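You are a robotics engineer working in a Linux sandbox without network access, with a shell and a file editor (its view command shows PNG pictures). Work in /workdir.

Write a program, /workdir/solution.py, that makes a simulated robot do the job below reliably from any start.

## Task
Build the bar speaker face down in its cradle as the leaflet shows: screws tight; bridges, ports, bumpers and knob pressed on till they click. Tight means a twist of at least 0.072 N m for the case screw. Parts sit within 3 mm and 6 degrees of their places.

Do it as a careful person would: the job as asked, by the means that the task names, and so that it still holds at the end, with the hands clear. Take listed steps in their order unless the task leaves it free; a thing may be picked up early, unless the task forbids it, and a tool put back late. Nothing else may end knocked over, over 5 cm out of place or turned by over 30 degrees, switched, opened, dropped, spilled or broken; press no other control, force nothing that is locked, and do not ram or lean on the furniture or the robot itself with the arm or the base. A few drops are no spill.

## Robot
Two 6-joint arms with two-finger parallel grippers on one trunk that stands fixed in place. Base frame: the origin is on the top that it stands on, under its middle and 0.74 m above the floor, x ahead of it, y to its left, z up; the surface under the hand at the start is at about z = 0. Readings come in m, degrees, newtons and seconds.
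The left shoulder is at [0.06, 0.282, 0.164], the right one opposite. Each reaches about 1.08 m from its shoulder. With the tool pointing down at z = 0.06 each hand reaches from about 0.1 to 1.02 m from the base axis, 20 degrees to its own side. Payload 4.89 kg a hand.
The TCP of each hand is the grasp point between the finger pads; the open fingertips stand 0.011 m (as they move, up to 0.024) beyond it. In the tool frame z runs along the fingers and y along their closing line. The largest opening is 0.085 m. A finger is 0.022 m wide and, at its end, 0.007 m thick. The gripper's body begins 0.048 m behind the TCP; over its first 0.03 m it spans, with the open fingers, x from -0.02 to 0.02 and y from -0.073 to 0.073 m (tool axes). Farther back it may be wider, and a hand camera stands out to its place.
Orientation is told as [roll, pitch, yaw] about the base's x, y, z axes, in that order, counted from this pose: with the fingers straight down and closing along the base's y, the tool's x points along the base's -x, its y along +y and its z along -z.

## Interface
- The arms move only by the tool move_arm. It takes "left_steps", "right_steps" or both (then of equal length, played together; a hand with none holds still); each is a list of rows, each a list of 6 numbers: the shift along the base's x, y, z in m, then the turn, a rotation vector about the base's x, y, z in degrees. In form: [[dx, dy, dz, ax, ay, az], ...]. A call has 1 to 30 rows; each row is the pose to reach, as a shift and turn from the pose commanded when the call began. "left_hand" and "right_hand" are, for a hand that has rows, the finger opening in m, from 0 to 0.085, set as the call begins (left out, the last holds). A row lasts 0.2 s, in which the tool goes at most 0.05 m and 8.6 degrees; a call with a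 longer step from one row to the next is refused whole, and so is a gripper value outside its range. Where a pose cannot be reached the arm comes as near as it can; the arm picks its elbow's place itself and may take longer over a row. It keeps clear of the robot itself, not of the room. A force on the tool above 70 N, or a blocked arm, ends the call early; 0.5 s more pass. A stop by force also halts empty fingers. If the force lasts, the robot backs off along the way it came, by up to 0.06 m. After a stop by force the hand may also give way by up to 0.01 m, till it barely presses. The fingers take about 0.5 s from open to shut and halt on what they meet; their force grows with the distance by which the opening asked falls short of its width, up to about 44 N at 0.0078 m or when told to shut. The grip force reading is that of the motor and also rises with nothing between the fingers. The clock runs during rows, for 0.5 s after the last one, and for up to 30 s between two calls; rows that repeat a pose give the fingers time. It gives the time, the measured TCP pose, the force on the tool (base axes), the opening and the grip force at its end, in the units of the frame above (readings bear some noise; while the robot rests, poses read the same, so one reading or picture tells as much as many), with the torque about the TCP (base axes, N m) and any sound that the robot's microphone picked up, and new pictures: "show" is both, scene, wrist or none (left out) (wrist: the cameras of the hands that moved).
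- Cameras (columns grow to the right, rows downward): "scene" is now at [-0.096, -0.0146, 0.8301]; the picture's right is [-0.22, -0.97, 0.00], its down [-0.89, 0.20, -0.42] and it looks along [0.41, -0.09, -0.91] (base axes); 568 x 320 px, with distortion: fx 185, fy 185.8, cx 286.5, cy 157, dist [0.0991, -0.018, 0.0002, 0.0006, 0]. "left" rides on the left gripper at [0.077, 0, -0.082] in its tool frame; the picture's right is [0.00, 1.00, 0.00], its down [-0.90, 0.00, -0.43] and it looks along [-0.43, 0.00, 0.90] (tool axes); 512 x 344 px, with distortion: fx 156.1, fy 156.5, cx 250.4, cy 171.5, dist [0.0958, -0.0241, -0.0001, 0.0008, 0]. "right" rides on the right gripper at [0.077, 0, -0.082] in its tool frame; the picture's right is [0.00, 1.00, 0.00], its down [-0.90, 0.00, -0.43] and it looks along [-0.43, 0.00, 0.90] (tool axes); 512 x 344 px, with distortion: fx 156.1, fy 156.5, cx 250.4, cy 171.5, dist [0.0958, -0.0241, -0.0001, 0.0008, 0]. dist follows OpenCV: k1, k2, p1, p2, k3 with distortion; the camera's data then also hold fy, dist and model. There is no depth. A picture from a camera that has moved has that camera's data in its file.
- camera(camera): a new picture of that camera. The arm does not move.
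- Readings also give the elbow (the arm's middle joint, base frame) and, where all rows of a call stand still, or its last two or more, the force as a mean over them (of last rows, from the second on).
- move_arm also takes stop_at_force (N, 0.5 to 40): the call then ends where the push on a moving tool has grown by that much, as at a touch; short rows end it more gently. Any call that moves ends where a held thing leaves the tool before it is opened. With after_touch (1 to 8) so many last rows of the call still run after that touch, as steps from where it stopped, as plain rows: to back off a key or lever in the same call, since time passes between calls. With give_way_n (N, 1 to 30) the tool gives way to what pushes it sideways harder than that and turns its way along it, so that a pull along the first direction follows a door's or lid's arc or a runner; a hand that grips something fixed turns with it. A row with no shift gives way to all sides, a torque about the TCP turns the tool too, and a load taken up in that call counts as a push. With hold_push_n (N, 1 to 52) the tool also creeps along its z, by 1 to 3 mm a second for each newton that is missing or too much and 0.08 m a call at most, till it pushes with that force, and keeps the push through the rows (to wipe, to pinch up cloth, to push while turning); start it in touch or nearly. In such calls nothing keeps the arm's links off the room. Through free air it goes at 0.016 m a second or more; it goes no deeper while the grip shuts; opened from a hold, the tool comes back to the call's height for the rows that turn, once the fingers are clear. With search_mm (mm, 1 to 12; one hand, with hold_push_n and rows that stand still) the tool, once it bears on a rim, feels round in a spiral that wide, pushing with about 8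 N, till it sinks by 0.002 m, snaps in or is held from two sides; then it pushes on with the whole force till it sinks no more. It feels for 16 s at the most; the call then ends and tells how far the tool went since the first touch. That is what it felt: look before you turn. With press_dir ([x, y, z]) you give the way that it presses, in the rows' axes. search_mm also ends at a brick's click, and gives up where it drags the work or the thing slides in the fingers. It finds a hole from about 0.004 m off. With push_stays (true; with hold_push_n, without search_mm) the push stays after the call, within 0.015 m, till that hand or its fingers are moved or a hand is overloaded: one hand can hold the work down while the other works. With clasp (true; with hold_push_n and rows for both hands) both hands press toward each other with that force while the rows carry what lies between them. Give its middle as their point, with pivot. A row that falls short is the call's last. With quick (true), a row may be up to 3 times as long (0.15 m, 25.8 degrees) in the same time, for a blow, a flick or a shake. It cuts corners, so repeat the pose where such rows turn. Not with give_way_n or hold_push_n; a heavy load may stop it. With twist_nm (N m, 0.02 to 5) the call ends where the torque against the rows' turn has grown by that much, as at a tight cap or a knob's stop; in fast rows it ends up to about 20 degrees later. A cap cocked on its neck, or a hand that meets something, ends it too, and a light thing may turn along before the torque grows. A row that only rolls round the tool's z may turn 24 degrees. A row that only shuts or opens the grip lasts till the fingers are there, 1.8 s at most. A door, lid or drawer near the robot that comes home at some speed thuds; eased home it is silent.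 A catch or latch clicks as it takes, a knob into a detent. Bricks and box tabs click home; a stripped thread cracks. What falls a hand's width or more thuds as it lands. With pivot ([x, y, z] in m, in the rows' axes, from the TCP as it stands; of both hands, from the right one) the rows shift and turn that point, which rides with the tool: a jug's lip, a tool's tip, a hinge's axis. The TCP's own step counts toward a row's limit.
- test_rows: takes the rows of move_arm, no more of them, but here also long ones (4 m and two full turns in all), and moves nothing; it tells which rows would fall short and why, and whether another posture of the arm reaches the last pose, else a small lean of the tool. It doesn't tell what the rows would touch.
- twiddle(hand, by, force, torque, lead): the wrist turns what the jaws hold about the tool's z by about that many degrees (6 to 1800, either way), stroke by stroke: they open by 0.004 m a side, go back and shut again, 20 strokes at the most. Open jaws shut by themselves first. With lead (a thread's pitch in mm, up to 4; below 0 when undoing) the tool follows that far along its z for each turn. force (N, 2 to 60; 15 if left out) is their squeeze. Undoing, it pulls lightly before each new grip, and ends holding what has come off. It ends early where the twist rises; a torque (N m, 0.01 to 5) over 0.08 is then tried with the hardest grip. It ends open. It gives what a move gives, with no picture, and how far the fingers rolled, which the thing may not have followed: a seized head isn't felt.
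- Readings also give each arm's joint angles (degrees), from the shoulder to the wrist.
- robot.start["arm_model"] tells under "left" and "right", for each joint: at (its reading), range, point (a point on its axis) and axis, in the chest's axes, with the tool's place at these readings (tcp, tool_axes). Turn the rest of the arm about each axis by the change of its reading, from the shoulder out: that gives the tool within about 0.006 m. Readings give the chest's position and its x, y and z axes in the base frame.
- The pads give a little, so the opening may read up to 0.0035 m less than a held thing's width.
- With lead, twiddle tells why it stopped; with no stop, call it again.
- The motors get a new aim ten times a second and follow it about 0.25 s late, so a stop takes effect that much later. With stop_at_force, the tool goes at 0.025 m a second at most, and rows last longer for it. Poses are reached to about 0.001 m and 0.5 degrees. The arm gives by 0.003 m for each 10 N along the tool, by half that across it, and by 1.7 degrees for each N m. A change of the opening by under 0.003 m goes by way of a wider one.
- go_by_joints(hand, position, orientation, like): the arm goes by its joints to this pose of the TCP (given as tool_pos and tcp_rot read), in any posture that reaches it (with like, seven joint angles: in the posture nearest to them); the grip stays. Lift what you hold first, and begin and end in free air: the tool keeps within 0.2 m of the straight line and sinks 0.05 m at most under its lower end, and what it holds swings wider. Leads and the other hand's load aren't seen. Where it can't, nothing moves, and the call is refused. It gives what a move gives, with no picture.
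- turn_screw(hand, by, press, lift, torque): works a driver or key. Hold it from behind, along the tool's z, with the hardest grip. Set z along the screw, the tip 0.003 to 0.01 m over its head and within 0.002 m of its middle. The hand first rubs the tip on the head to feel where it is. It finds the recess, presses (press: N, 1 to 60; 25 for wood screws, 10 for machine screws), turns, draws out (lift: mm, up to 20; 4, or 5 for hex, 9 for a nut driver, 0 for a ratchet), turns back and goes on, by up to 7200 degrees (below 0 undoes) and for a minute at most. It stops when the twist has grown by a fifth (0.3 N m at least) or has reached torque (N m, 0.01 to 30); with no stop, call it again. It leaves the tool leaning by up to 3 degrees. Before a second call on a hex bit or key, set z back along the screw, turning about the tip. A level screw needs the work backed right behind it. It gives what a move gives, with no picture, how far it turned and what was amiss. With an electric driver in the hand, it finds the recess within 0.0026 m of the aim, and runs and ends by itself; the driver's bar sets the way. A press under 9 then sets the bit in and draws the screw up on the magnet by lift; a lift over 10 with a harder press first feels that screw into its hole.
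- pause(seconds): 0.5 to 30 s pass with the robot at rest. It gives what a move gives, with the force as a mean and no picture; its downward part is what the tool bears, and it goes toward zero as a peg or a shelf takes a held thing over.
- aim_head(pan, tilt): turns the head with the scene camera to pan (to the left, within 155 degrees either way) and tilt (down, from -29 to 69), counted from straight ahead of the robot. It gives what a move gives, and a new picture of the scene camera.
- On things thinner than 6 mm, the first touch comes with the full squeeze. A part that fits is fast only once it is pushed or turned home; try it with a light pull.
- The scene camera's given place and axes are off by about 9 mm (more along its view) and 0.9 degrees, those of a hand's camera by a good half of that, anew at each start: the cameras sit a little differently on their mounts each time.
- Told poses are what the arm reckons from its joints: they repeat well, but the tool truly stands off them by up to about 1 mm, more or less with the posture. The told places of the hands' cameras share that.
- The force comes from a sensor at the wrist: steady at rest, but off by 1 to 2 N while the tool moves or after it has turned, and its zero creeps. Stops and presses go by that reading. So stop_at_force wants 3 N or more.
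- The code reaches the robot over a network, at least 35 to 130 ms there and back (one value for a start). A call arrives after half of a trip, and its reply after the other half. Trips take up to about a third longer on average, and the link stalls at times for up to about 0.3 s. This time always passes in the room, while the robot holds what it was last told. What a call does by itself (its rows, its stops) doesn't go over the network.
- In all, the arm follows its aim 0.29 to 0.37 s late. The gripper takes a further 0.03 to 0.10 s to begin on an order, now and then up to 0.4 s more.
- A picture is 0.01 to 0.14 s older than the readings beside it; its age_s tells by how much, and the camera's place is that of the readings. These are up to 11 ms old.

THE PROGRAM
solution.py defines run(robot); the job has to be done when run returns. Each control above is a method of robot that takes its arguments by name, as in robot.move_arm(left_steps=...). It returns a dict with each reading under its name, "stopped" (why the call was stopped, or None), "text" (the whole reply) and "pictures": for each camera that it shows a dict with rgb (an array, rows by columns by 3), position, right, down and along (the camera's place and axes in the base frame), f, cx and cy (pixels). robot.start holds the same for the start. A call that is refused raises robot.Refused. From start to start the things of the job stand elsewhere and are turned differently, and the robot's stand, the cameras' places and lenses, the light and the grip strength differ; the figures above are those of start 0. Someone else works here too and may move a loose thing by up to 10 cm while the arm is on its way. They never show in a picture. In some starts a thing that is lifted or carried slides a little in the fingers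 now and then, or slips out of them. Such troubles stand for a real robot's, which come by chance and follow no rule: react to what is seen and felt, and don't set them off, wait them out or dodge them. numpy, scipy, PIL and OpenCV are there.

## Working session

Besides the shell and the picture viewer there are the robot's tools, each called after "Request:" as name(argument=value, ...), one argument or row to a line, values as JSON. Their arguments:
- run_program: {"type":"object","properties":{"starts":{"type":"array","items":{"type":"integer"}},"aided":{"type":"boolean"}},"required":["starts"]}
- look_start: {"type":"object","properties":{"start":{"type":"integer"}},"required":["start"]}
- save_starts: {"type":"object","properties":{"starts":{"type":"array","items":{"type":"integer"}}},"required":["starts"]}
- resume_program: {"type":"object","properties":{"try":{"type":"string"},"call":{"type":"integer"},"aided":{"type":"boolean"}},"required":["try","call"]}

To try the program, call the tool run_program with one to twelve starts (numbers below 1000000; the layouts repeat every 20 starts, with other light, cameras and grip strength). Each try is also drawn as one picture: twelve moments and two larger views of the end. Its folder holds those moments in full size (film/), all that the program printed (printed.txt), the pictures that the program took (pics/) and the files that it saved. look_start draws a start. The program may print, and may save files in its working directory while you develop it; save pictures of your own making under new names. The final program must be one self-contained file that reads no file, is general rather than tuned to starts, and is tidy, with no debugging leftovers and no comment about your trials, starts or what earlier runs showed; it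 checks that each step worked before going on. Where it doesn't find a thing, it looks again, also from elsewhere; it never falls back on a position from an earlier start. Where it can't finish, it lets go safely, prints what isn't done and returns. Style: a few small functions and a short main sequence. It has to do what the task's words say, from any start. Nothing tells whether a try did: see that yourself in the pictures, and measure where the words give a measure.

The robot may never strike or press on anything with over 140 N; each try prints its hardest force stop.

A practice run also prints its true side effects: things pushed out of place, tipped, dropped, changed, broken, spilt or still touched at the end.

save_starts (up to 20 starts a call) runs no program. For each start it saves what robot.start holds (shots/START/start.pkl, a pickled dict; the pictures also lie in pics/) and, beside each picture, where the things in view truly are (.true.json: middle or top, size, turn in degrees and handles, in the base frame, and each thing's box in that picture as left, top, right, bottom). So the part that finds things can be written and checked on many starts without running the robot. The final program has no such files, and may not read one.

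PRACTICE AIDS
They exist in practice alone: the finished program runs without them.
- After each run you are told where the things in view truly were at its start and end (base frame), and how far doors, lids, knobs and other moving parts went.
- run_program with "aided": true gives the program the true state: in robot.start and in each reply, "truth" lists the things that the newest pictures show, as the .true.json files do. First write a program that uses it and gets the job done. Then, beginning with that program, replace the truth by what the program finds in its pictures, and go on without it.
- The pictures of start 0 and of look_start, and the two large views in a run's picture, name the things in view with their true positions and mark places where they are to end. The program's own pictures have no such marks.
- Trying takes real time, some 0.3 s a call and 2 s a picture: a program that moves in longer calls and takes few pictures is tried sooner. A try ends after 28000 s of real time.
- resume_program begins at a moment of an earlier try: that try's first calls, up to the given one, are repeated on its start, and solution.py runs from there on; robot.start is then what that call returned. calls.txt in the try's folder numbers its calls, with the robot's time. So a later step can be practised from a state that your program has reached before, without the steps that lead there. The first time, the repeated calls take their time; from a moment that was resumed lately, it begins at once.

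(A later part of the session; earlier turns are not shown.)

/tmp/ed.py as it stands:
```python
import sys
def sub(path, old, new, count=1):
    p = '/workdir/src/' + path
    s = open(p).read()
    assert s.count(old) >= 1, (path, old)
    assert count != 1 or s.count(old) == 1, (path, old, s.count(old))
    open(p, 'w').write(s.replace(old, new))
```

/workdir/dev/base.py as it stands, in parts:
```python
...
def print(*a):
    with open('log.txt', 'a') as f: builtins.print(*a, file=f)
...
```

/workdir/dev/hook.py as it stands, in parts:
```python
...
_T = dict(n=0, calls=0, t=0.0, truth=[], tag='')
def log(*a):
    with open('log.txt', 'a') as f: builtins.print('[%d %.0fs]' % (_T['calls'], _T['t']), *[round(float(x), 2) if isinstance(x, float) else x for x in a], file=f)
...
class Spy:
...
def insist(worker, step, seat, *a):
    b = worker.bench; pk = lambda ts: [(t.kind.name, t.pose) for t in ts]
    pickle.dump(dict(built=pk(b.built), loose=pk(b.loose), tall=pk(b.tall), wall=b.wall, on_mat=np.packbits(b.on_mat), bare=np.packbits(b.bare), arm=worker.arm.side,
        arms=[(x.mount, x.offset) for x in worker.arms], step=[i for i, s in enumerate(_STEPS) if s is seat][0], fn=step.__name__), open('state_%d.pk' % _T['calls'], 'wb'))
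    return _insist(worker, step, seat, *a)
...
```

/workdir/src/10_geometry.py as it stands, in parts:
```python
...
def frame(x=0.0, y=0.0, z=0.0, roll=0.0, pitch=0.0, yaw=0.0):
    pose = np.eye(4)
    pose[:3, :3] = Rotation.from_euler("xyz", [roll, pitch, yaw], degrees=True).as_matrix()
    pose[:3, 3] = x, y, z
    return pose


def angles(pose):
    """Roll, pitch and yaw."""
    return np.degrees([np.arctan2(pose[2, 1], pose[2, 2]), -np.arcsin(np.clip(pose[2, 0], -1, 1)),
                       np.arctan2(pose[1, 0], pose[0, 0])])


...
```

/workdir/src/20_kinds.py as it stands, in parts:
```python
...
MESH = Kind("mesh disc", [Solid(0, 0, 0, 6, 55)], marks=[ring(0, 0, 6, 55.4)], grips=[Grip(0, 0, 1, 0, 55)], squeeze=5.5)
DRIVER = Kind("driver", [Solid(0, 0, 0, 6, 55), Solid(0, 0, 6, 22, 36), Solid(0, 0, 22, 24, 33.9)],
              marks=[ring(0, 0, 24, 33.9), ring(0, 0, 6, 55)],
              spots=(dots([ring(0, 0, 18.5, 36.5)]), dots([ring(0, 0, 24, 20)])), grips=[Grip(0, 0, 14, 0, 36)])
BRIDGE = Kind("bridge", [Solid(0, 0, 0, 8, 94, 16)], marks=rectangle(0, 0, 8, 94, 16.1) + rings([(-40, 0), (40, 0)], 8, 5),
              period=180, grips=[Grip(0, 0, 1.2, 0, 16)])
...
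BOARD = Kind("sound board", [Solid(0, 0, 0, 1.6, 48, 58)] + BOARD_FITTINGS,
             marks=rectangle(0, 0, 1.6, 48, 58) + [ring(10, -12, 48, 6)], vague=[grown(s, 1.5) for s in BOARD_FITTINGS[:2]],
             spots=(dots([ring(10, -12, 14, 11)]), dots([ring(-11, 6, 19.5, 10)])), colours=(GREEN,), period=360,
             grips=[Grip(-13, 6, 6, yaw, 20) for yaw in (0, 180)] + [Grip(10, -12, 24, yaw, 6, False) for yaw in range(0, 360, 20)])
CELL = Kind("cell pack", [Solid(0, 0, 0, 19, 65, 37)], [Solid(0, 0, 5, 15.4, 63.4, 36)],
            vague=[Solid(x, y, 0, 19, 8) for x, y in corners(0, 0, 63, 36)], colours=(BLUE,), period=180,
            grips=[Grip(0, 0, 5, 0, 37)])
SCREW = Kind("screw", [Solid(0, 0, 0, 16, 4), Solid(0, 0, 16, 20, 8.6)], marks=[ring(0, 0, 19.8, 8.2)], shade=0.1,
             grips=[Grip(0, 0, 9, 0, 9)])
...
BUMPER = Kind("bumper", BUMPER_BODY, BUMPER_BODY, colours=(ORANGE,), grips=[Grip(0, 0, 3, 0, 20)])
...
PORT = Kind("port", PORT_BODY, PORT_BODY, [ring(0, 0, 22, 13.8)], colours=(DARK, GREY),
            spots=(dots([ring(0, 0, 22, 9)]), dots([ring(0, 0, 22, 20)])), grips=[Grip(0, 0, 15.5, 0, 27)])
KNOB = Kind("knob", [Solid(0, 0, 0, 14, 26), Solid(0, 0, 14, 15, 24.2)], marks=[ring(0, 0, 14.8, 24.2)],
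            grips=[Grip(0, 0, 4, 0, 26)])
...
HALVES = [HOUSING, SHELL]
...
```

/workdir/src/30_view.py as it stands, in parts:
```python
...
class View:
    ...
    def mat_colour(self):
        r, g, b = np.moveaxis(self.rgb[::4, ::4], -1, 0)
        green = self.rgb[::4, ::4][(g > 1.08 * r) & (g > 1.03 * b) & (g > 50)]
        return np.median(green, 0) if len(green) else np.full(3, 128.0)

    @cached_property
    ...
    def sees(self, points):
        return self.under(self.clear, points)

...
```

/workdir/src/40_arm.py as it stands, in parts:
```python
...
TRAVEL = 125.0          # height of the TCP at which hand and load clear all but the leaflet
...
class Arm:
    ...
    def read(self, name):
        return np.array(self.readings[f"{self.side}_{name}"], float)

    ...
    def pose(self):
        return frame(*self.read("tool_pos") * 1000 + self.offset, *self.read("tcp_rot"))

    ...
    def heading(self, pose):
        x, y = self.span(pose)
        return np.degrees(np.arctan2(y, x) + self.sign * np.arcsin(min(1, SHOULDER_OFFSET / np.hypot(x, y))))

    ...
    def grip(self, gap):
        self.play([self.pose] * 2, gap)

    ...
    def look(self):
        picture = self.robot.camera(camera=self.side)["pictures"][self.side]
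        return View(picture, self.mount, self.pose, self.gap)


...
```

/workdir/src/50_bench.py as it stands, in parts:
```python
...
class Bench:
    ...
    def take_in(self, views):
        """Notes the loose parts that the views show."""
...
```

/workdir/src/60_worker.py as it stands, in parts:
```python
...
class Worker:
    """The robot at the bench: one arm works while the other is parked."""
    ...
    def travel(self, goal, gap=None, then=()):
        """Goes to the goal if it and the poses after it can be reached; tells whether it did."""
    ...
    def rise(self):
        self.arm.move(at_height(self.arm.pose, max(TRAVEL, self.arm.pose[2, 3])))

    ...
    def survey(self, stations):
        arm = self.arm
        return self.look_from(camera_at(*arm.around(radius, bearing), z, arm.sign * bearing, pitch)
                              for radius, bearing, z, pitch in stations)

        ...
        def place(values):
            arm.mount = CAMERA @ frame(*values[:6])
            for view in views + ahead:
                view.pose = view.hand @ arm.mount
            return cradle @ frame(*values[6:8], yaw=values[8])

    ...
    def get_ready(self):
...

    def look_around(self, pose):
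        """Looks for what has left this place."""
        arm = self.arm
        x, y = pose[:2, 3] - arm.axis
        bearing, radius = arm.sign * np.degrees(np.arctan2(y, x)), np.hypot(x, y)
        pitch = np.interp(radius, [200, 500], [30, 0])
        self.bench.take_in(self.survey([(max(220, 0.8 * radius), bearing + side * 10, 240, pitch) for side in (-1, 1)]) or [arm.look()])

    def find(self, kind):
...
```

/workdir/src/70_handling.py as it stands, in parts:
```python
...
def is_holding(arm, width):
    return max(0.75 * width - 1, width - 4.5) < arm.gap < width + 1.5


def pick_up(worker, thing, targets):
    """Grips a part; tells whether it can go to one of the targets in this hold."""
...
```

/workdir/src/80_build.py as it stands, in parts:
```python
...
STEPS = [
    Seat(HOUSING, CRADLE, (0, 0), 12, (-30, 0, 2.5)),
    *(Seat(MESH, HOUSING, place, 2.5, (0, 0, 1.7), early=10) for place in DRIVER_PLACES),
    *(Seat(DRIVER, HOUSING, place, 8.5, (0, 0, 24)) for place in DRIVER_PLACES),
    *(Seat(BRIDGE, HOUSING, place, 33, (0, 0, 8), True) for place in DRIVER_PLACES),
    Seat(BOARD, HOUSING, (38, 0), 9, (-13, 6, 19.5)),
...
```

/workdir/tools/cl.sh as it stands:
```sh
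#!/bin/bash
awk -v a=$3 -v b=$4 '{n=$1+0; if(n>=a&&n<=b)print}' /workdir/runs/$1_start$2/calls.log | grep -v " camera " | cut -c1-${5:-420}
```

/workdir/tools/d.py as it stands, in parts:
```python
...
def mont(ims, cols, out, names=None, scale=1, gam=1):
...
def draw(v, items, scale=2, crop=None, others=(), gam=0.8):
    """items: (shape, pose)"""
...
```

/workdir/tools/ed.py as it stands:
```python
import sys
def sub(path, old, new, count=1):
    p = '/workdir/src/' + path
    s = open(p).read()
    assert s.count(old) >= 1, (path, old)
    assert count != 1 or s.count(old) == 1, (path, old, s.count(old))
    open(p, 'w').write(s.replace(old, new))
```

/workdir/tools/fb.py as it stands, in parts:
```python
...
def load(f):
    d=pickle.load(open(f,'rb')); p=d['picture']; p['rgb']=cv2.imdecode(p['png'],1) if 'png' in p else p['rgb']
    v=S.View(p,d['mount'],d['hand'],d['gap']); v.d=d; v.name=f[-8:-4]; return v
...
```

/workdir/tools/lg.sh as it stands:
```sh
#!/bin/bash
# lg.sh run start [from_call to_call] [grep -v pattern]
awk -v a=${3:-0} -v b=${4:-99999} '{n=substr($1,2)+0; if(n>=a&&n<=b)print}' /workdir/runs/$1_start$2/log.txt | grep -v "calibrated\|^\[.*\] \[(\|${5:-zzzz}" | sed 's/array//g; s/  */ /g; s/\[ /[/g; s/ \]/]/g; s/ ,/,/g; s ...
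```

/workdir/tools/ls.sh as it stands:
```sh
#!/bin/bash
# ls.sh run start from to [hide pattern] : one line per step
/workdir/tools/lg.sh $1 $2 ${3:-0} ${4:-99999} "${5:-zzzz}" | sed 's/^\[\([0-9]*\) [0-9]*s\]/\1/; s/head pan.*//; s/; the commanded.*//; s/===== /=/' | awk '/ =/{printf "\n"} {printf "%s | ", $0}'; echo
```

View /workdir/v/a.png

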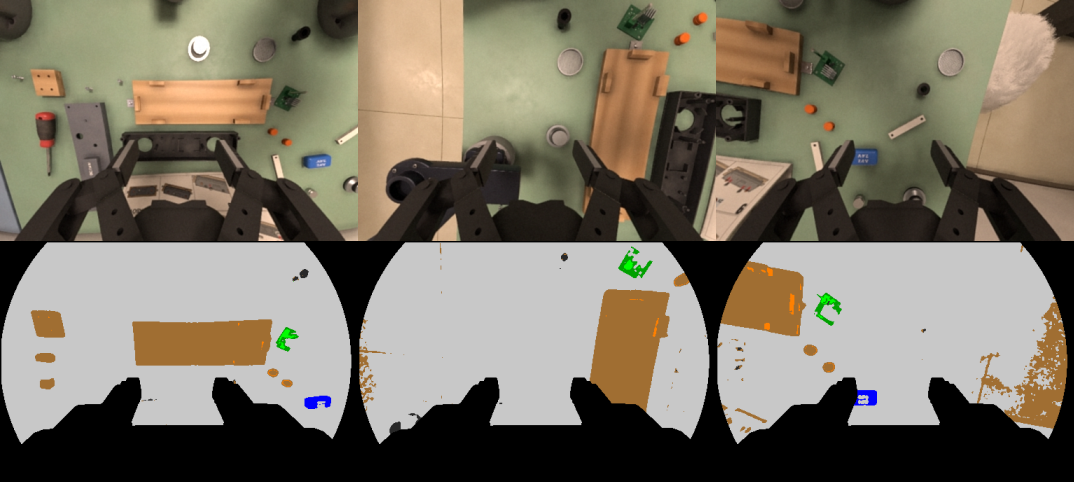

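```bash
cd /workdir/tools && python - <<'E'
from fb import *
np.set_printoptions(precision=3,suppress=True)
seen=set()
for d in sorted(glob.glob('/workdir/runs/0[12]*_start*')):
    s=d.split('start')[1]
    if s in seen: continue
    fs=sorted(glob.glob(d+'/v00*.pkl'))
    if len(fs)<15: continue
    try: vs=[load(f) for f in fs]
    except Exception as e: continue
    seen.add(s); o=s
    for side in ('right','left'):
        v=[v for v in vs if v.d['side']==side][0]
        im=cv2.blur(v.rgb,(5,5))[::3,::3].reshape(-1,3); im=im[im.min(1)>50]
        ch=np.log(im[:,[0,2]]/im[:,1:2]); h,ex,ey=np.histogram2d(*ch.T,bins=60,range=[(-.6,.6)]*2); h=cv2.GaussianBlur(h,(0,0),1)
        i,j=np.unravel_index(h.argmax(),h.shape); c=np.array([ex[i],ey[j]])+0.01; m=np.median(ch[np.linalg.norm(ch-c,axis=1)<0.04],0)
        g=v.rgb[-30:,200:310].mean((0,1)); gc=np.log(g[[0,2]]/g[1])
        o+=' | %s g%d %s'%(m,g[1],m-gc)
    print(o)
E
```

```text
0 | [-0.195 -0.148] g30 [-0.169 -0.118] | [-0.177 -0.158] g95 [-0.212 -0.081]
1 | [-0.223 -0.102] g34 [-0.181 -0.137] | [-0.247 -0.102] g35 [-0.172 -0.141]
22 | [-0.177 -0.15 ] g34 [-0.167 -0.094] | [-0.234 -0.116] g37 [-0.163 -0.122]
3 | [-0.173 -0.087] g133 [-0.201 -0.081] | [-0.205 -0.089] g43 [-0.159 -0.127]
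4 | [-0.207 -0.185] g38 [-0.177 -0.114] | [-0.13  -0.227] g28 [-0.197 -0.098]
5 | [-0.176 -0.137] g39 [-0.179 -0.114] | [-0.197 -0.148] g36 [-0.163 -0.124]
6 | [-0.217 -0.111] g39 [-0.149 -0.105] | [-0.157 -0.151] g48 [-0.162 -0.109]
7 | [-0.227 -0.094] g39 [-0.176 -0.129] | [-0.216 -0.102] g26 [-0.16  -0.138]
8 | [-0.186 -0.182] g54 [-0.193 -0.121] | [-0.194 -0.17 ] g28 [-0.174 -0.117]
9 | [-0.157 -0.156] g31 [-0.171 -0.115] | [-0.162 -0.172] g30 [-0.164 -0.111]
2 | [-0.264 -0.107] g38 [-0.159 -0.126] | [-0.186 -0.153] g63 [-0.188 -0.112]
13 | [-0.21  -0.163] g28 [-0.166 -0.111] | [-0.189 -0.161] g44 [-0.181 -0.111]
100 | [-0.219 -0.131] g73 [-0.197 -0.101] | [-0.174 -0.156] g29 [-0.18  -0.127]
101 | [-0.172 -0.127] g38 [-0.17  -0.113] | [-0.171 -0.128] g43 [-0.17  -0.121]
103 | [-0.109 -0.209] g27 [-0.211 -0.117] | [-0.21  -0.155] g21 [-0.183 -0.145]
104 | [-0.131 -0.192] g126 [-0.209 -0.09 ] | [-0.028 -0.255] g36 [-0.214 -0.09 ]
106 | [-0.121 -0.248] g29 [-0.192 -0.086] | [-0.184 -0.19 ] g38 [-0.184 -0.129]
107 | [-0.186 -0.15 ] g28 [-0.176 -0.129] | [-0.219 -0.154] g35 [-0.164 -0.118]
108 | [-0.13  -0.217] g117 [-0.203 -0.096] | [-0.167 -0.185] g29 [-0.172 -0.103]
109 | [-0.145 -0.208] g52 [-0.203 -0.109] | [-0.167 -0.169] g29 [-0.176 -0.117]
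```

```bash
cd /workdir && tools/ls.sh 025 103 168 200 | cut -c1-1300; tools/cl.sh 025 103 179 190 230 | grep -v test_rows; cd tools; cat > tools_tmp.py <<'E'
E
cat > sh.py <<'E'
"""sh.py run_start from to name [scale] : the pictures between two calls, with the truth of one thing"""
import sys
from d import *
r,a,b,name=sys.argv[1:5]
vs=[load(f) for f in sorted(glob.glob('/workdir/runs/%s/v*.pkl'%r)) if int(a)<=int(f[-8:-4])<=int(b)]
last=None
for v in vs:
    o=[(np.round(np.array(t['centre'])*1000).astype(int).tolist(),t['tilt']) for t in v.truth if name in t['name']]
    if o!=last: print(v.name,v.tag,o)
    last=o
vs=vs[:12]
mont([v.rgb for v in vs],3,'a',[v.name for v in vs],scale=float(sys.argv[5]) if len(sys.argv)>5 else 0.7)
E
rm tools_tmp.py; python sh.py 025_start103 180 200 mesh
```

```text
170 top 0.6 0 | 
171 =install mesh disc | 173 hold mesh disc [20. 190.] left cost 26.1 [20. -56.] False | 174 seen mesh disc [-0.45 -0.15 -0.02] sup 1.00 48 | 176 seen mesh disc [0.29 0.14 -0.02] sup 1.00 48 | 180 gripped 55.2 22.2 | 181 in hand ([-0.1 0.3 0.1 -0.3 0.1] 0.96 27) | 183 TROUBLE the left arm stopped: stopped in row 9 (left hand): the held thing left the tool | 
183 =install mesh disc | 189 set aside [424. 132.] | 192 hold mesh disc [424. 132.] left cost 3.2 [-0. -15.] True | 193 seen mesh disc [-1.9 0.23 0.] sup 0.00 48 | 199 TROUBLE the mesh disc is not where it was | 
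199 =install mesh disc | 200 survey for mesh disc left | 
179 253.4 l  feel_down<pick_up {'steps': 3, 'stop_at_force': 4} [0.0198,0.1912,0.0244]|[0.1,20.3,-56.2]|F[-0.2,0.1,-0.5]|M[0.03,-0.04,-0.02]|gap0.0692|G0.2
180 255.5 l  grip<pick_up {'steps': 2, 'hand': 0.0495} [0.0198,0.1911,0.0245]|[0.1,20.3,-56.2]|F[-0.2,0.5,-0.5]|mean force: [-0.06,0.25,-0.18]|M[-0.03,-0.04,0.0]|gap0.0552|G22.2
183 257.8 l  travel<carry {'steps': 16} [0.1547,0.1712,0.1257]|[-0.1,20.4,-37.5]|F[-0.8,0.3,0.2]|M[0.05,-0.09,-0.01]|gap0.0524|G0.2|stopped in row 9 (left hand): the held thing left the tool; the commanded pose is now the measured
185 260.9 l  travel<carry {'steps': 11} [0.4199,0.1324,0.069]|[0.1,19.9,-0.5]|F[0.0,-0.8,1.0]|M[0.21,-0.09,-0.03]|gap0.0491|G0.1
186 263.4 l  feel_down<set_aside {'steps': 9, 'stop_at_force': 6} [0.4226,0.1322,0.0307]|[0.1,19.9,0.0]|F[-0.1,-0.2,0.0]|M[0.01,-0.01,0.01]|gap0.0491|G0.0
187 265.3 l  feel_down<set_aside {'steps': 6, 'stop_at_force': 4} [0.4227,0.1323,0.0237]|[0.1,19.9,0.0]|F[-0.2,0.4,0.6]|M[-0.05,0.0,-0.01]|gap0.0491|G0.1|stopped in row 6 (left hand): TOUCH
188 266.5 l  grip<let_go {'steps': 2, 'hand': 0.059} [0.4227,0.1323,0.0236]|[0.1,19.9,0.0]|F[-0.2,0.0,-0.2]|mean force: [-0.13,0.05,-0.18]|M[0.0,-0.02,-0.01]|gap0.0592|G0.1
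189 267.8 l  let_go<set_aside {'steps': 3} [0.4225,0.1324,0.0688]|[-0.1,20.2,0.0]|F[-0.2,0.2,-1.7]|M[-0.02,0.03,-0.03]|gap0.0592|G0.0
190 268.9 l  rise<recover {'steps': 2} [0.4227,0.1324,0.1247]|[-0.1,20.2,0.0]|F[-0.3,0.1,-0.9]|M[-0.01,-0.01,-0.02]|gap0.0592|G0.0
v0181 pick_up [([291, 132, 18], 0), ([20, 191, 3], 0)]
v0193 look_again [([291, 132, 18], 0), ([193, 163, 6], 7)]
```

View /workdir/v/a.png

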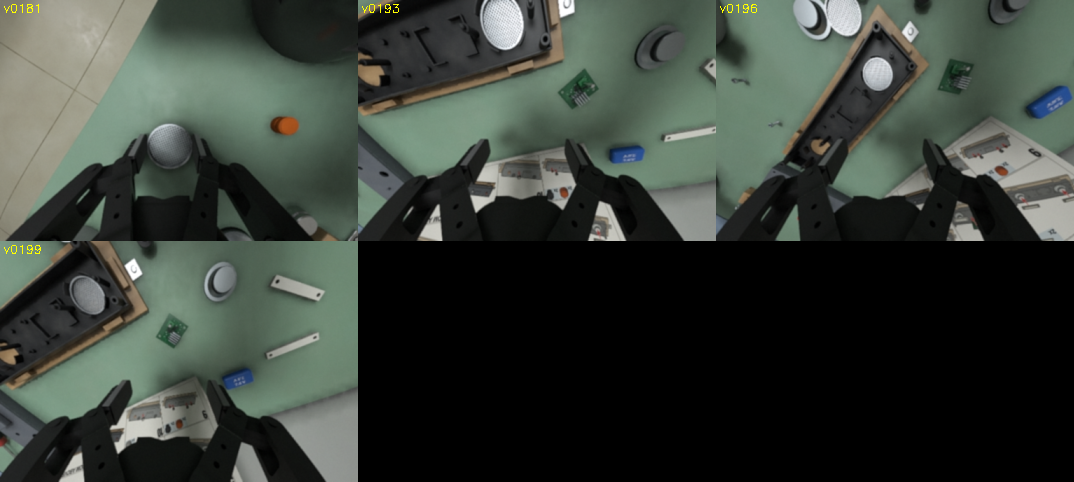

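```bash
cd /workdir/tools && cat > dr.py <<'E'
"""dr.py runs : where the slipped parts landed"""
import sys
from d import *
names={'mesh':'mesh','driver':'bar driver','cell':'cell','bumper':'bumper','knob':'knob','port':'port','screw':'case screw','bridge':'bridge','sound':'board','rear':'shell','front':'housing'}
ims=[];labels=[]
for r in sys.argv[1:]:
  for d in sorted(glob.glob('/workdir/runs/%s*'%r)):
    fs=sorted(glob.glob(d+'/v*.pkl'))
    for l in open(d+'/log.txt'):
        if ' hold ' in l: k=l.split()[3]
        if 'left the tool' in l and 'TROUBLE' in l or 'slipped out' in l:
            n=int(l.split()[0][1:]); nm=names[k]
            T=lambda f:[t for t in pickle.load(open(f,'rb'))['truth'] if nm in t['name']]
            before=[t['centre'] for f in fs if n-120<int(f[-8:-4])<n or int(f[-8:-4])<120 for t in T(f)]
            out=None
            for f in fs:
                if n<int(f[-8:-4])<n+100:
                    new=[t for t in T(f) if not before or np.linalg.norm(np.array(before)-t['centre'],axis=1).min()>0.004]
                    if new:
                        v=load(f); c=np.array(new[0]['centre'])*1000
                        if out is None or np.linalg.norm(v.eye-c)<out[0] and v.sees(c) and np.linalg.norm(c-out[2])<3: out=(np.linalg.norm(v.eye-c)+500*(not v.sees(c)),v,c,new[0])
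            if out:
                _,v,c,t=out; print(d[-12:],n,k,c,'tilt',t['tilt'],t['size']); ims.append(draw(v,[],3,(c,36))); labels.append('%s %s %d'%(d[-3:],k,n))
            else: print(d[-12:],n,k,'not seen')
mont(ims,5,'a',labels)
E
python dr.py 025 021; ./ls.sh 025 109 1059 1230 "host\|seen" | cut -c1-900
```

```text
025_start103 183 mesh [193. 163.   6.] tilt 7 [0.055, 0.055, 0.006]
025_start104 161 mesh [384. 176.   3.] tilt 0 [0.055, 0.055, 0.006]
025_start107 183 mesh [419. 219.   3.] tilt 0 [0.055, 0.055, 0.006]
025_start107 226 driver [129. 166.  12.] tilt 0 [0.055, 0.055, 0.024]
025_start107 393 cell [402. 460.  10.] tilt 0 [0.065, 0.037, 0.019]
025_start109 145 mesh [337. 301.   3.] tilt 0 [0.055, 0.055, 0.006]
025_start109 765 bumper [406. 194.   7.] tilt 0 [0.02, 0.02, 0.012]
025_start109 1059 knob [400. 453.   8.] tilt 0 [0.026, 0.026, 0.015]
025_start109 1080 knob [382. 502.   8.] tilt 180 [0.026, 0.026, 0.015]
s/021_start0 424 cell [428. 288.  10.] tilt 0 [0.065, 0.037, 0.019]
1059 TROUBLE the left arm stopped: stopped in row 7 (left hand): the held thing left the tool | 
1059 =install knob | 1059 LOST knob [384.6 351.76 127.6] 19.7 | 1070 hold knob [401. 452.] left cost 2.3 [-0. 23.] True | 1077 gripped 25.5 19.0 | 1078 in hand ([0.4 0.2 -0.4 2.1 0.] 0.92 26) | 1080 TROUBLE the left arm stopped: stopped in row 8 (left hand): the held thing left the tool | 
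1080 =install knob | 1080 LOST knob [368.5 342.26 127.3] 18.8 | 1089 survey for knob left | 1124 hold knob [383. 503.] left cost 2.3 [-0. 41.] True | 1131 gripped 25.5 19.2 | 1132 in hand ([-0.5 0.1 0.8 -3.3 -0.] 0.65 26) | 1135 at seat ([-1.1 0. 1.4 -5.1 0.] 0.96 26) 25.5 -44.0 | 1137 touch [0.41 0.59 9.] 0 | 1138 press {} [0.81 -0.11 6.1] 0 | 1139 press {'search_mm': 4} [-1.59 0.89 5.7] 0 | 1139 TROUBLE the knob did not go in | 
1139 =install knob | 1145 set aside [424. 228.] | 1148 hold knob [424. 228.] left cost 2.8 [-0. -15.] True | 1155 gripped 26.1 19.1 | 1156 in hand ([0.1 0.2 0.5 -0.5 -0.] 0.93 29) | 1159 at seat ([-0.7 -0. 1.2 -5.1 0.] 0.96 28) 26.1 -45.0 | 1161 touch [0.09 0.3 9.3] 0 | 1162 press {} [1.09 -0.3 5.9] 0 | 1163 press {'search_mm': 4} [0.29 1. -5.3] 0 | 1170 pressed 15 7.5 | 1171 pressed 30 7.3 | 1172 pressed 48 6.9 | 1172 top 6.9 0 | 1178 TROUBLE the knob does not sit in its place | 
1178 =install knob | 1184 set aside [424. 228.] | 1187 hold knob [424. 228.] left cost 2.8 [-0. -15.] True | 1194 gripped 18.3 0.1 | 1195 MISSED | 1201 TROUBLE the knob is not where it was | 
1201 =install knob | 1202 survey for knob left | 
```

View /workdir/v/a.png

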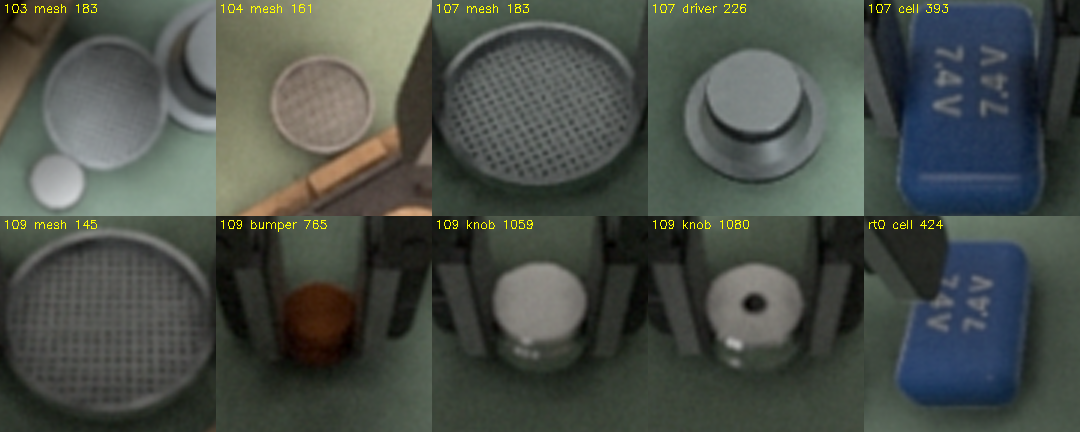

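```bash
cd /workdir && cat > tools/p.py <<'E'
from ed import sub
sub('30_view.py','''        r, g, b = np.moveaxis(self.rgb[::4, ::4], -1, 0)
        green = self.rgb[::4, ::4][(g > 1.08 * r) & (g > 1.03 * b) & (g > 50)]
        return np.median(green, 0) if len(green) else np.full(3, 128.0)
''','''        """Of what is greener than the black gripper at the picture's foot."""
        pixels, gripper = self.rgb[::4, ::4], self.rgb[-40:, 160:-160].mean((0, 1))
        r, g, b = np.moveaxis(pixels / gripper, -1, 0)
        green = pixels[(g > 1.1 * r) & (g > 1.04 * b) & (pixels[..., 1] > 50)]
        return np.median(green, 0) if len(green) else np.full(3, 128.0)
''')
sub('70_handling.py','''    return max(0.75 * width - 1, width - 4.5) < arm.gap < width + 1.5
''','''    return max(0.75 * width - 1, width - 4.5) < arm.gap < width + 1.5 and arm.read("grasp_force") > 3
''')
sub('60_worker.py','''    def look_around(self, pose):
        """Looks for what has left this place."""
        arm = self.arm
        x, y = pose[:2, 3] - arm.axis
        bearing, radius = arm.sign * np.degrees(np.arctan2(y, x)), np.hypot(x, y)
        pitch = np.interp(radius, [200, 500], [30, 0])
        self.bench.take_in(self.survey([(max(220, 0.8 * radius), bearing + side * 10, 240, pitch) for side in (-1, 1)]) or [arm.look()])
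''','''    def views_of(self, place):
        x, y = place - self.arm.axis
        bearing, radius = self.arm.sign * np.degrees(np.arctan2(y, x)), max(260, np.hypot(x, y))
        pitch, aside = np.interp(radius, [260, 450], [30, 5]), np.degrees(80 / radius)
        return self.survey([(radius - 50, bearing - aside, 220, pitch), (radius + 20, bearing, 220, pitch + 10),
                            (radius - 50, bearing + aside, 220, pitch)])

    def look_around(self, pose):
        """Looks for what has left this place."""
        self.bench.take_in(self.views_of(pose[:2, 3]) or [self.arm.look()])
''')
E
cd tools && python p.py && python - <<'E'
from d import *
import collections
seen=set()
for d in sorted(glob.glob('/workdir/runs/025_start*')+glob.glob('/workdir/runs/021_start*')):
    vs=[load(f) for f in sorted(glob.glob(d+'/v*.pkl'))[:90]]
    o=d[-3:]
    for side in ('right','left'):
        c=np.array([np.log(v.mat_colour[[0,2]]/v.mat_colour[1]) for v in vs if v.side==side]); dev=np.linalg.norm(c-np.median(c,0),axis=1)
        o+=' %s bad %s'%(np.median(c,0),[(v.name,v.tag) for v,e in zip([v for v in vs if v.side==side],dev) if e>0.05][:4])
    print(o)
E
cd .. && cat > dev/e20.py <<'E'

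def run(robot):
    try:
        worker = Worker(Spy(robot)); worker.get_ready(); b = worker.bench
        insist(worker, install, STEPS[0])
        rng = np.random.default_rng(int(b.loose[0].pose[0, 3] * 1000))
        todo = sorted([t for t in b.loose if t.kind not in HALVES], key=lambda t: [KNOB, PORT, BUMPER, DRIVER, MESH, BRIDGE, CELL, BOARD, SCREW].index(t.kind))
        for thing in todo:
            try:
                pick_up(worker, thing, [])
                arm = worker.arm; worker.rise(); p = arm.pose
                for _ in range(20):
                    q = p[:2, 3] + rng.uniform(0, 0.45) * (b.built[0].pose[:2, 3] - p[:2, 3]) + rng.normal(0, 15, 2)
                    extra = rng.choice([0, 40, 60]) if thing.kind in (KNOB, BUMPER) else rng.choice([0, 0, 25, 50])
                    if worker.travel(frame(*q, TRAVEL, 0, min(60, angles(p)[1] + extra), angles(p)[2] if extra == 0 else arm.heading(p) + rng.uniform(-70, 70))): break
                load = worker.load; arm.grip(load.width + 6); worker.load = None
                log('DROP', thing.kind.name, arm.pose[:2, 3], extra)
                pk = lambda ts: [(t.kind.name, t.pose) for t in ts]
                pickle.dump(dict(built=pk(b.built), loose=pk(b.loose), tall=pk(b.tall), wall=b.wall, on_mat=np.packbits(b.on_mat), bare=np.packbits(b.bare), kind=thing.kind.name, origin=load.origin, at=arm.pose), open('drop_%d.pk' % _T['calls'], 'wb'))
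                worker.views_of(arm.pose[:2, 3] + rng.normal(0, 30, 2))
            except Trouble as t:
                log('TROUBLE', t); worker.load = None; worker.arm.grip(80); worker.rise()
    except Exception: log('CRASH', traceback.format_exc())
E
./build.sh dev/e20.py
```

```text
rt0 [-0.21 -0.17] bad [('v0013', 'look_from'), ('v0033', 'calibrate'), ('v0144', 'look_again'), ('v0149', 'pick_up')] [-0.18 -0.17] bad [('v0081', 'look_from'), ('v0086', 'calibrate'), ('v0088', 'calibrate'), ('v0092', 'calibrate')]
rt2 [-0.31 -0.13] bad [('v0010', 'look_from'), ('v0013', 'look_from'), ('v0020', 'calibrate'), ('v0022', 'calibrate')] [-0.19 -0.17] bad [('v0071', 'look_from'), ('v0073', 'calibrate'), ('v0077', 'calibrate'), ('v0079', 'calibrate')]
rt5 [-0.18 -0.15] bad [('v0016', 'look_from'), ('v0030', 'calibrate'), ('v0036', 'calibrate'), ('v0040', 'look_from')] [-0.21 -0.17] bad [('v0189', 'look_again'), ('v0191', 'look_again'), ('v0208', 'look_again'), ('v0250', 'look_again')]
rt7 [-0.24 -0.1 ] bad [('v0016', 'look_from'), ('v0030', 'calibrate'), ('v0142', 'look_again'), ('v0147', 'pick_up')] [-0.23 -0.12] bad [('v0079', 'look_from'), ('v0086', 'calibrate'), ('v0088', 'calibrate'), ('v0242', 'look_again')]
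100 [-0.23 -0.15] bad [('v0016', 'look_from'), ('v0023', 'look_from'), ('v0031', 'calibrate'), ('v0041', 'look_from')] [-0.18 -0.17] bad [('v0069', 'look_from'), ('v0088', 'calibrate'), ('v0140', 'look_again'), ('v0148', 'bring')]
101 [-0.19 -0.15] bad [('v0013', 'look_from'), ('v0164', 'look_again'), ('v0166', 'look_again'), ('v0171', 'pick_up')] [-0.19 -0.15] bad [('v0069', 'look_from'), ('v0145', 'pick_up'), ('v0148', 'bring'), ('v0259', 'look_again')]
103 [-0.11 -0.21] bad [('v0013', 'look_from'), ('v0016', 'look_from'), ('v0019', 'look_from'), ('v0022', 'look_from')] [-0.21 -0.16] bad [('v0084', 'calibrate'), ('v0086', 'calibrate'), ('v0090', 'calibrate'), ('v0093', 'look_from')]
104 [-0.14 -0.2 ] bad [('v0016', 'look_from'), ('v0022', 'look_from'), ('v0030', 'calibrate'), ('v0036', 'calibrate')] [-0.02 -0.31] bad [('v0064', 'look_from'), ('v0067', 'look_from'), ('v0070', 'look_from'), ('v0079', 'look_from')]
106 [-0.14 -0.3 ] bad [('v0013', 'look_from'), ('v0024', 'calibrate'), ('v0031', 'look_from'), ('v0131', 'look_again')] [-0.19 -0.2 ] bad [('v0059', 'look_from'), ('v0071', 'look_from'), ('v0077', 'calibrate'), ('v0082', 'look_from')]
107 [-0.19 -0.15] bad [('v0013', 'look_from'), ('v0036', 'calibrate')] [-0.22 -0.17] bad [('v0079', 'look_from'), ('v0086', 'calibrate'), ('v0124', 'bring'), ('v0136', 'look_again')]
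108 [-0.12 -0.21] bad [('v0016', 'look_from'), ('v0019', 'look_from'), ('v0022', 'look_from'), ('v0028', 'look_from')] [-0.17 -0.23] bad [('v0067', 'look_from'), ('v0070', 'look_from'), ('v0076', 'look_from'), ('v0084', 'calibrate')]
109 [-0.15 -0.21] bad [('v0016', 'look_from'), ('v0030', 'calibrate'), ('v0039', 'look_from'), ('v0042', 'look_from')] [-0.18 -0.22] bad [('v0067', 'look_from'), ('v0099', 'look_from'), ('v0136', 'look_again'), ('v0138', 'look_again')]
1482 solution.py
```

Request:
run_program(
  starts=[104,110,111,112],
  aided=true,
)

```text
start 104: the program ran to its end; ended at 424 s after 371 calls; force stops 0; side effects: bar grille0 is still touched; picture: runs/026_start104/film.png
truly, at the start (base frame, m): front housing middle [0.422, 0.013, 0.022], turned -90.0 degrees; steel mesh disc middle [0.157, 0.232, 0.003], turned 58.0 degrees; bar driver middle [0.15, 0.062, 0.012], turned -22.0 degrees; steel mesh disc middle [0.223, 0.581, 0.003], turned 87.0 degrees; bar driver middle [0.553, 0.564, 0.012], turned 63.0 degrees; blue cell pack middle [0.468, 0.424, 0.01], turned -81.0 degrees; sound board middle [0.282, 0.316, 0.024], turned -114.0 degrees; rear shell middle [0.46, -0.244, 0.019], turned -177.0 degrees; driver bridge middle [0.497, 0.321, 0.004], turned 19.0 degrees; driver bridge middle [0.38, 0.513, 0.004], turned 129.0 degrees; bass port middle [0.13, 0.305, 0.011], turned 48.0 degrees; rubber bumper middle [0.378, 0.289, 0.006], turned 64.0 degrees; bass port middle [0.291, 0.531, 0.011], turned -99.0 degrees; rubber bumper middle [0.41, 0.333, 0.006], turned -171.0 degrees; ribbed knob middle [0.579, 0.431, 0.008], turned -24.0 degrees; leaflet middle [0.615, 0.055, 0.133], turned -88.0 degrees
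truly, at the end (base frame, m): front housing middle [0.29, 0.07, 0.034], turned -90.0 degrees; steel mesh disc middle [0.156, 0.232, 0.003], turned 56.0 degrees; bar driver middle [0.184, 0.052, 0.012], turned -20.0 degrees; steel mesh disc middle [0.17, 0.553, 0.003], turned 87.0 degrees; bar driver middle [0.465, 0.435, 0.031], turned 56.0 degrees; blue cell pack middle [0.468, 0.424, 0.01], turned -82.0 degrees; sound board middle [0.282, 0.316, 0.024], turned -114.0 degrees; rear shell middle [0.46, -0.244, 0.019], turned -177.0 degrees; driver bridge middle [0.497, 0.321, 0.004], turned 19.0 degrees; driver bridge middle [0.38, 0.513, 0.004], turned 129.0 degrees; bass port middle [0.126, 0.278, 0.011], turned 90.0 degrees; bass port middle [0.249, 0.339, 0.011], turned 51.0 degrees; rubber bumper middle [0.403, 0.301, 0.006], turned -166.0 degrees; ribbed knob middle [0.508, 0.357, 0.008], turned -31.0 degrees; large coil middle [0.28, -0.9, 0.014], turned -90.0 degrees; medium coil middle [0.28, -0.825, 0.011], turned -90.0 degrees

start 110: the program ran to its end; ended at 224 s after 177 calls; force stops 0; side effects: none; picture: runs/026_start110/film.png
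truly, at the start (base frame, m): front housing middle [0.418, 0.013, 0.022], turned -92.0 degrees; steel mesh disc middle [0.211, 0.286, 0.003], turned -96.0 degrees; bar driver middle [0.571, 0.361, 0.012], turned -122.0 degrees; bar driver middle [0.131, 0.078, 0.012], turned 51.0 degrees; blue cell pack middle [0.443, 0.227, 0.01], turned -9.0 degrees; sound board middle [0.526, 0.513, 0.024], turned -113.0 degrees; rear shell middle [0.413, -0.285, 0.019], turned 3.0 degrees; driver bridge middle [0.471, 0.351, 0.004], turned -87.0 degrees; driver bridge middle [0.425, 0.318, 0.004], turned -96.0 degrees; case screw middle [0.34, -0.203, 0.01], turned 141.0 degrees; bass port middle [0.323, 0.472, 0.011], turned -74.0 degrees; rubber bumper middle [0.06, 0.314, 0.006], turned -147.0 degrees; bass port middle [0.338, 0.255, 0.011], turned 85.0 degrees; rubber bumper middle [0.279, 0.308, 0.006], turned -150.0 degrees; ribbed knob middle [0.367, 0.352, 0.008], turned 36.0 degrees; leaflet middle [0.617, 0.026, 0.133], turned -90.0 degrees
truly, at the end (base frame, m): front housing middle [0.291, 0.02, 0.034], turned -90.0 degrees; steel mesh disc middle [0.211, 0.286, 0.003], turned -96.0 degrees; bar driver middle [0.571, 0.361, 0.012], turned -122.0 degrees; steel mesh disc middle [0.226, 0.528, 0.003], turned -68.0 degrees; bar driver middle [0.131, 0.078, 0.012], turned 51.0 degrees; blue cell pack middle [0.443, 0.227, 0.01], turned -9.0 degrees; sound board middle [0.526, 0.513, 0.024], turned -113.0 degrees; rear shell middle [0.413, -0.285, 0.019], turned 3.0 degrees; driver bridge middle [0.471, 0.351, 0.004], turned -87.0 degrees; driver bridge middle [0.425, 0.318, 0.004], turned -96.0 degrees; case screw middle [0.131, -0.264, 0.01], turned 1.0 degrees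; case screw middle [0.139, 0.003, 0.01], turned 102.0 degrees; bass port middle [0.367, 0.383, 0.011], turned -73.0 degrees; bass port middle [0.331, 0.278, 0.011], turned 114.0 degrees; rubber bumper middle [0.279, 0.308, 0.006], turned -150.0 degrees; ribbed knob middle [0.345, 0.238, 0.008], turned 35.0 degrees

start 111: the program ran to its end; ended at 352 s after 277 calls; force stops 0; side effects: bar driver0 is still touched; picture: runs/026_start111/film.png
truly, at the start (base frame, m): front housing middle [0.448, 0.008, 0.022], turned -91.0 degrees; steel mesh disc middle [0.519, 0.447, 0.003], turned 163.0 degrees; bar driver middle [0.109, 0.189, 0.012], turned 22.0 degrees; steel mesh disc middle [0.46, 0.28, 0.003], turned 101.0 degrees; bar driver middle [0.248, 0.416, 0.012], turned -89.0 degrees; blue cell pack middle [0.34, 0.389, 0.01], turned 73.0 degrees; sound board middle [0.371, 0.294, 0.024], turned 66.0 degrees; rear shell middle [0.318, -0.284, 0.019], turned 1.0 degrees; driver bridge middle [0.109, 0.311, 0.004], turned -151.0 degrees; driver bridge middle [0.552, 0.294, 0.004], turned 116.0 degrees; case screw middle [0.414, -0.192, 0.01], turned -134.0 degrees; case screw middle [0.296, -0.174, 0.014], turned 106.0 degrees; case screw middle [0.253, -0.2, 0.01], turned 12.0 degrees; bass port middle [0.212, 0.263, 0.011], turned -116.0 degrees; rubber bumper middle [0.277, 0.268, 0.006], turned -78.0 degrees; bass port middle [0.439, 0.421, 0.011], turned -86.0 degrees
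truly, at the end (base frame, m): front housing middle [0.29, 0.021, 0.034], turned -90.0 degrees; steel mesh disc middle [0.519, 0.447, 0.003], turned 163.0 degrees; bar driver middle [0.109, 0.189, 0.012], turned 22.0 degrees; steel mesh disc middle [0.46, 0.28, 0.003], turned 101.0 degrees; bar driver middle [0.248, 0.416, 0.012], turned -89.0 degrees; blue cell pack middle [0.34, 0.389, 0.01], turned 73.0 degrees; sound board middle [0.371, 0.294, 0.024], turned 66.0 degrees; rear shell middle [0.318, -0.284, 0.019], turned 1.0 degrees; driver bridge middle [0.109, 0.311, 0.004], turned -151.0 degrees; driver bridge middle [0.552, 0.294, 0.004], turned 116.0 degrees; case screw middle [0.089, -0.079, 0.01], turned 172.0 degrees; bass port middle [0.337, 0.244, 0.011], turned 114.0 degrees; rubber bumper middle [0.272, 0.293, 0.01], turned 112.0 degrees; ribbed knob middle [0.173, 0.518, 0.008], turned -69.0 degrees; medium coil middle [0.28, -0.875, 0.011], turned -90.0 degrees; large coil middle [0.28, -0.95, 0.014], turned -90.0 degrees

start 112: the program ran to its end; ended at 666 s after 522 calls; force stops 0; side effects: none; picture: runs/026_start112/film.png
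truly, at the start (base frame, m): front housing middle [0.42, 0.124, 0.022], turned -92.0 degrees; steel mesh disc middle [0.184, 0.355, 0.003], turned 33.0 degrees; bar driver middle [0.668, 0.501, 0.012], turned -57.0 degrees; steel mesh disc middle [0.059, 0.185, 0.003], turned 13.0 degrees; bar driver middle [0.267, 0.444, 0.012], turned -6.0 degrees; blue cell pack middle [0.189, 0.583, 0.01], turned -40.0 degrees; sound board middle [0.302, 0.598, 0.024], turned 107.0 degrees; rear shell middle [0.403, -0.166, 0.019], turned 1.0 degrees; driver bridge middle [0.463, 0.452, 0.004], turned -138.0 degrees; driver bridge middle [0.596, 0.4, 0.004], turned 113.0 degrees; case screw middle [0.244, -0.081, 0.01], turned -153.0 degrees; bass port middle [0.382, 0.34, 0.011], turned 102.0 degrees; rubber bumper middle [0.501, 0.367, 0.006], turned 155.0 degrees; bass port middle [0.35, 0.533, 0.011], turned 71.0 degrees; rubber bumper middle [0.434, 0.64, 0.006], turned -126.0 degrees; leaflet middle [0.601, 0.113, 0.133], turned -90.0 degrees
truly, at the end (base frame, m): front housing middle [0.29, 0.12, 0.034], turned -90.0 degrees; steel mesh disc middle [0.192, 0.362, 0.003], turned 31.0 degrees; bar driver middle [0.668, 0.501, 0.012], turned -57.0 degrees; steel mesh disc middle [0.093, 0.18, 0.003], turned 14.0 degrees; bar driver middle [0.274, 0.378, 0.012], turned -13.0 degrees; rear shell middle [0.403, -0.166, 0.019], turned 1.0 degrees; driver bridge middle [0.389, 0.309, 0.004], turned -120.0 degrees; driver bridge middle [0.465, 0.273, 0.004], turned 126.0 degrees; case screw middle [0.306, -0.033, 0.018], turned -51.0 degrees; case screw middle [0.212, -0.06, 0.003], turned 20.0 degrees; case screw middle [0.202, -0.13, 0.003], turned 115.0 degrees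; bass port middle [0.473, 0.189, 0.011], turned 132.0 degrees; rubber bumper middle [0.468, 0.323, 0.006], turned 15.0 degrees; bass port middle [0.352, 0.385, 0.011], turned 57.0 degrees; cross screwdriver middle [0.446, -0.291, 0.015], turned -19.0 degrees; screw block middle [0.24, -0.285, 0.009], turned -90.0 degrees
```

```bash
cd /workdir && for s in 104 110 111 112; do echo "## $s"; grep -v "seen\|in hand\|gripped\|hold\|calib\|DROP" runs/026_start$s/log.txt | tail -4 | cut -c1-260; done; cd tools; python - <<'E'
from d import *
vs=[load('/workdir/runs/025_start108/v%04d.pkl'%n) for n in (10,16,19,22,67,70)]
for v in vs: print(v.name,v.mat_colour,v.rgb[-40:,160:-160].mean((0,1)))
mont([v.rgb for v in vs],3,'a',scale=0.5)
E
```

```text
## 104
    worker.bench.loose.remove(thing)
    ~~~~~~~~~~~~~~~~~~~~~~~~~^^^^^^^
ValueError: list.remove(x): x not in list

## 110
    worker.bench.loose.remove(thing)
    ~~~~~~~~~~~~~~~~~~~~~~~~~^^^^^^^
ValueError: list.remove(x): x not in list

## 111
    worker.bench.loose.remove(thing)
    ~~~~~~~~~~~~~~~~~~~~~~~~~^^^^^^^
ValueError: list.remove(x): x not in list

## 112
[132 198s] top 0.3 0
[296 407s] TROUBLE the left arm stopped: stopped in row 3 (left hand): the held thing left the tool; the commanded pose is now the measured one
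[511 656s] MISSED
[520 663s] TROUBLE the screw is not where it was
v0010 [115. 132. 106.] [128.04 122.28 106.88]
v0016 [39. 61. 40.] [ 93.54 104.05  85.86]
v0019 [128. 128. 128.] [69.65 75.84 68.74]
v0022 [128. 128. 128.] [ 98.65 108.26  91.97]
v0067 [48.5 86.5 57.5] [25.41 26.66 21.  ]
v0070 [55.  66.5 50.5] [26.46 26.14 21.55]
```

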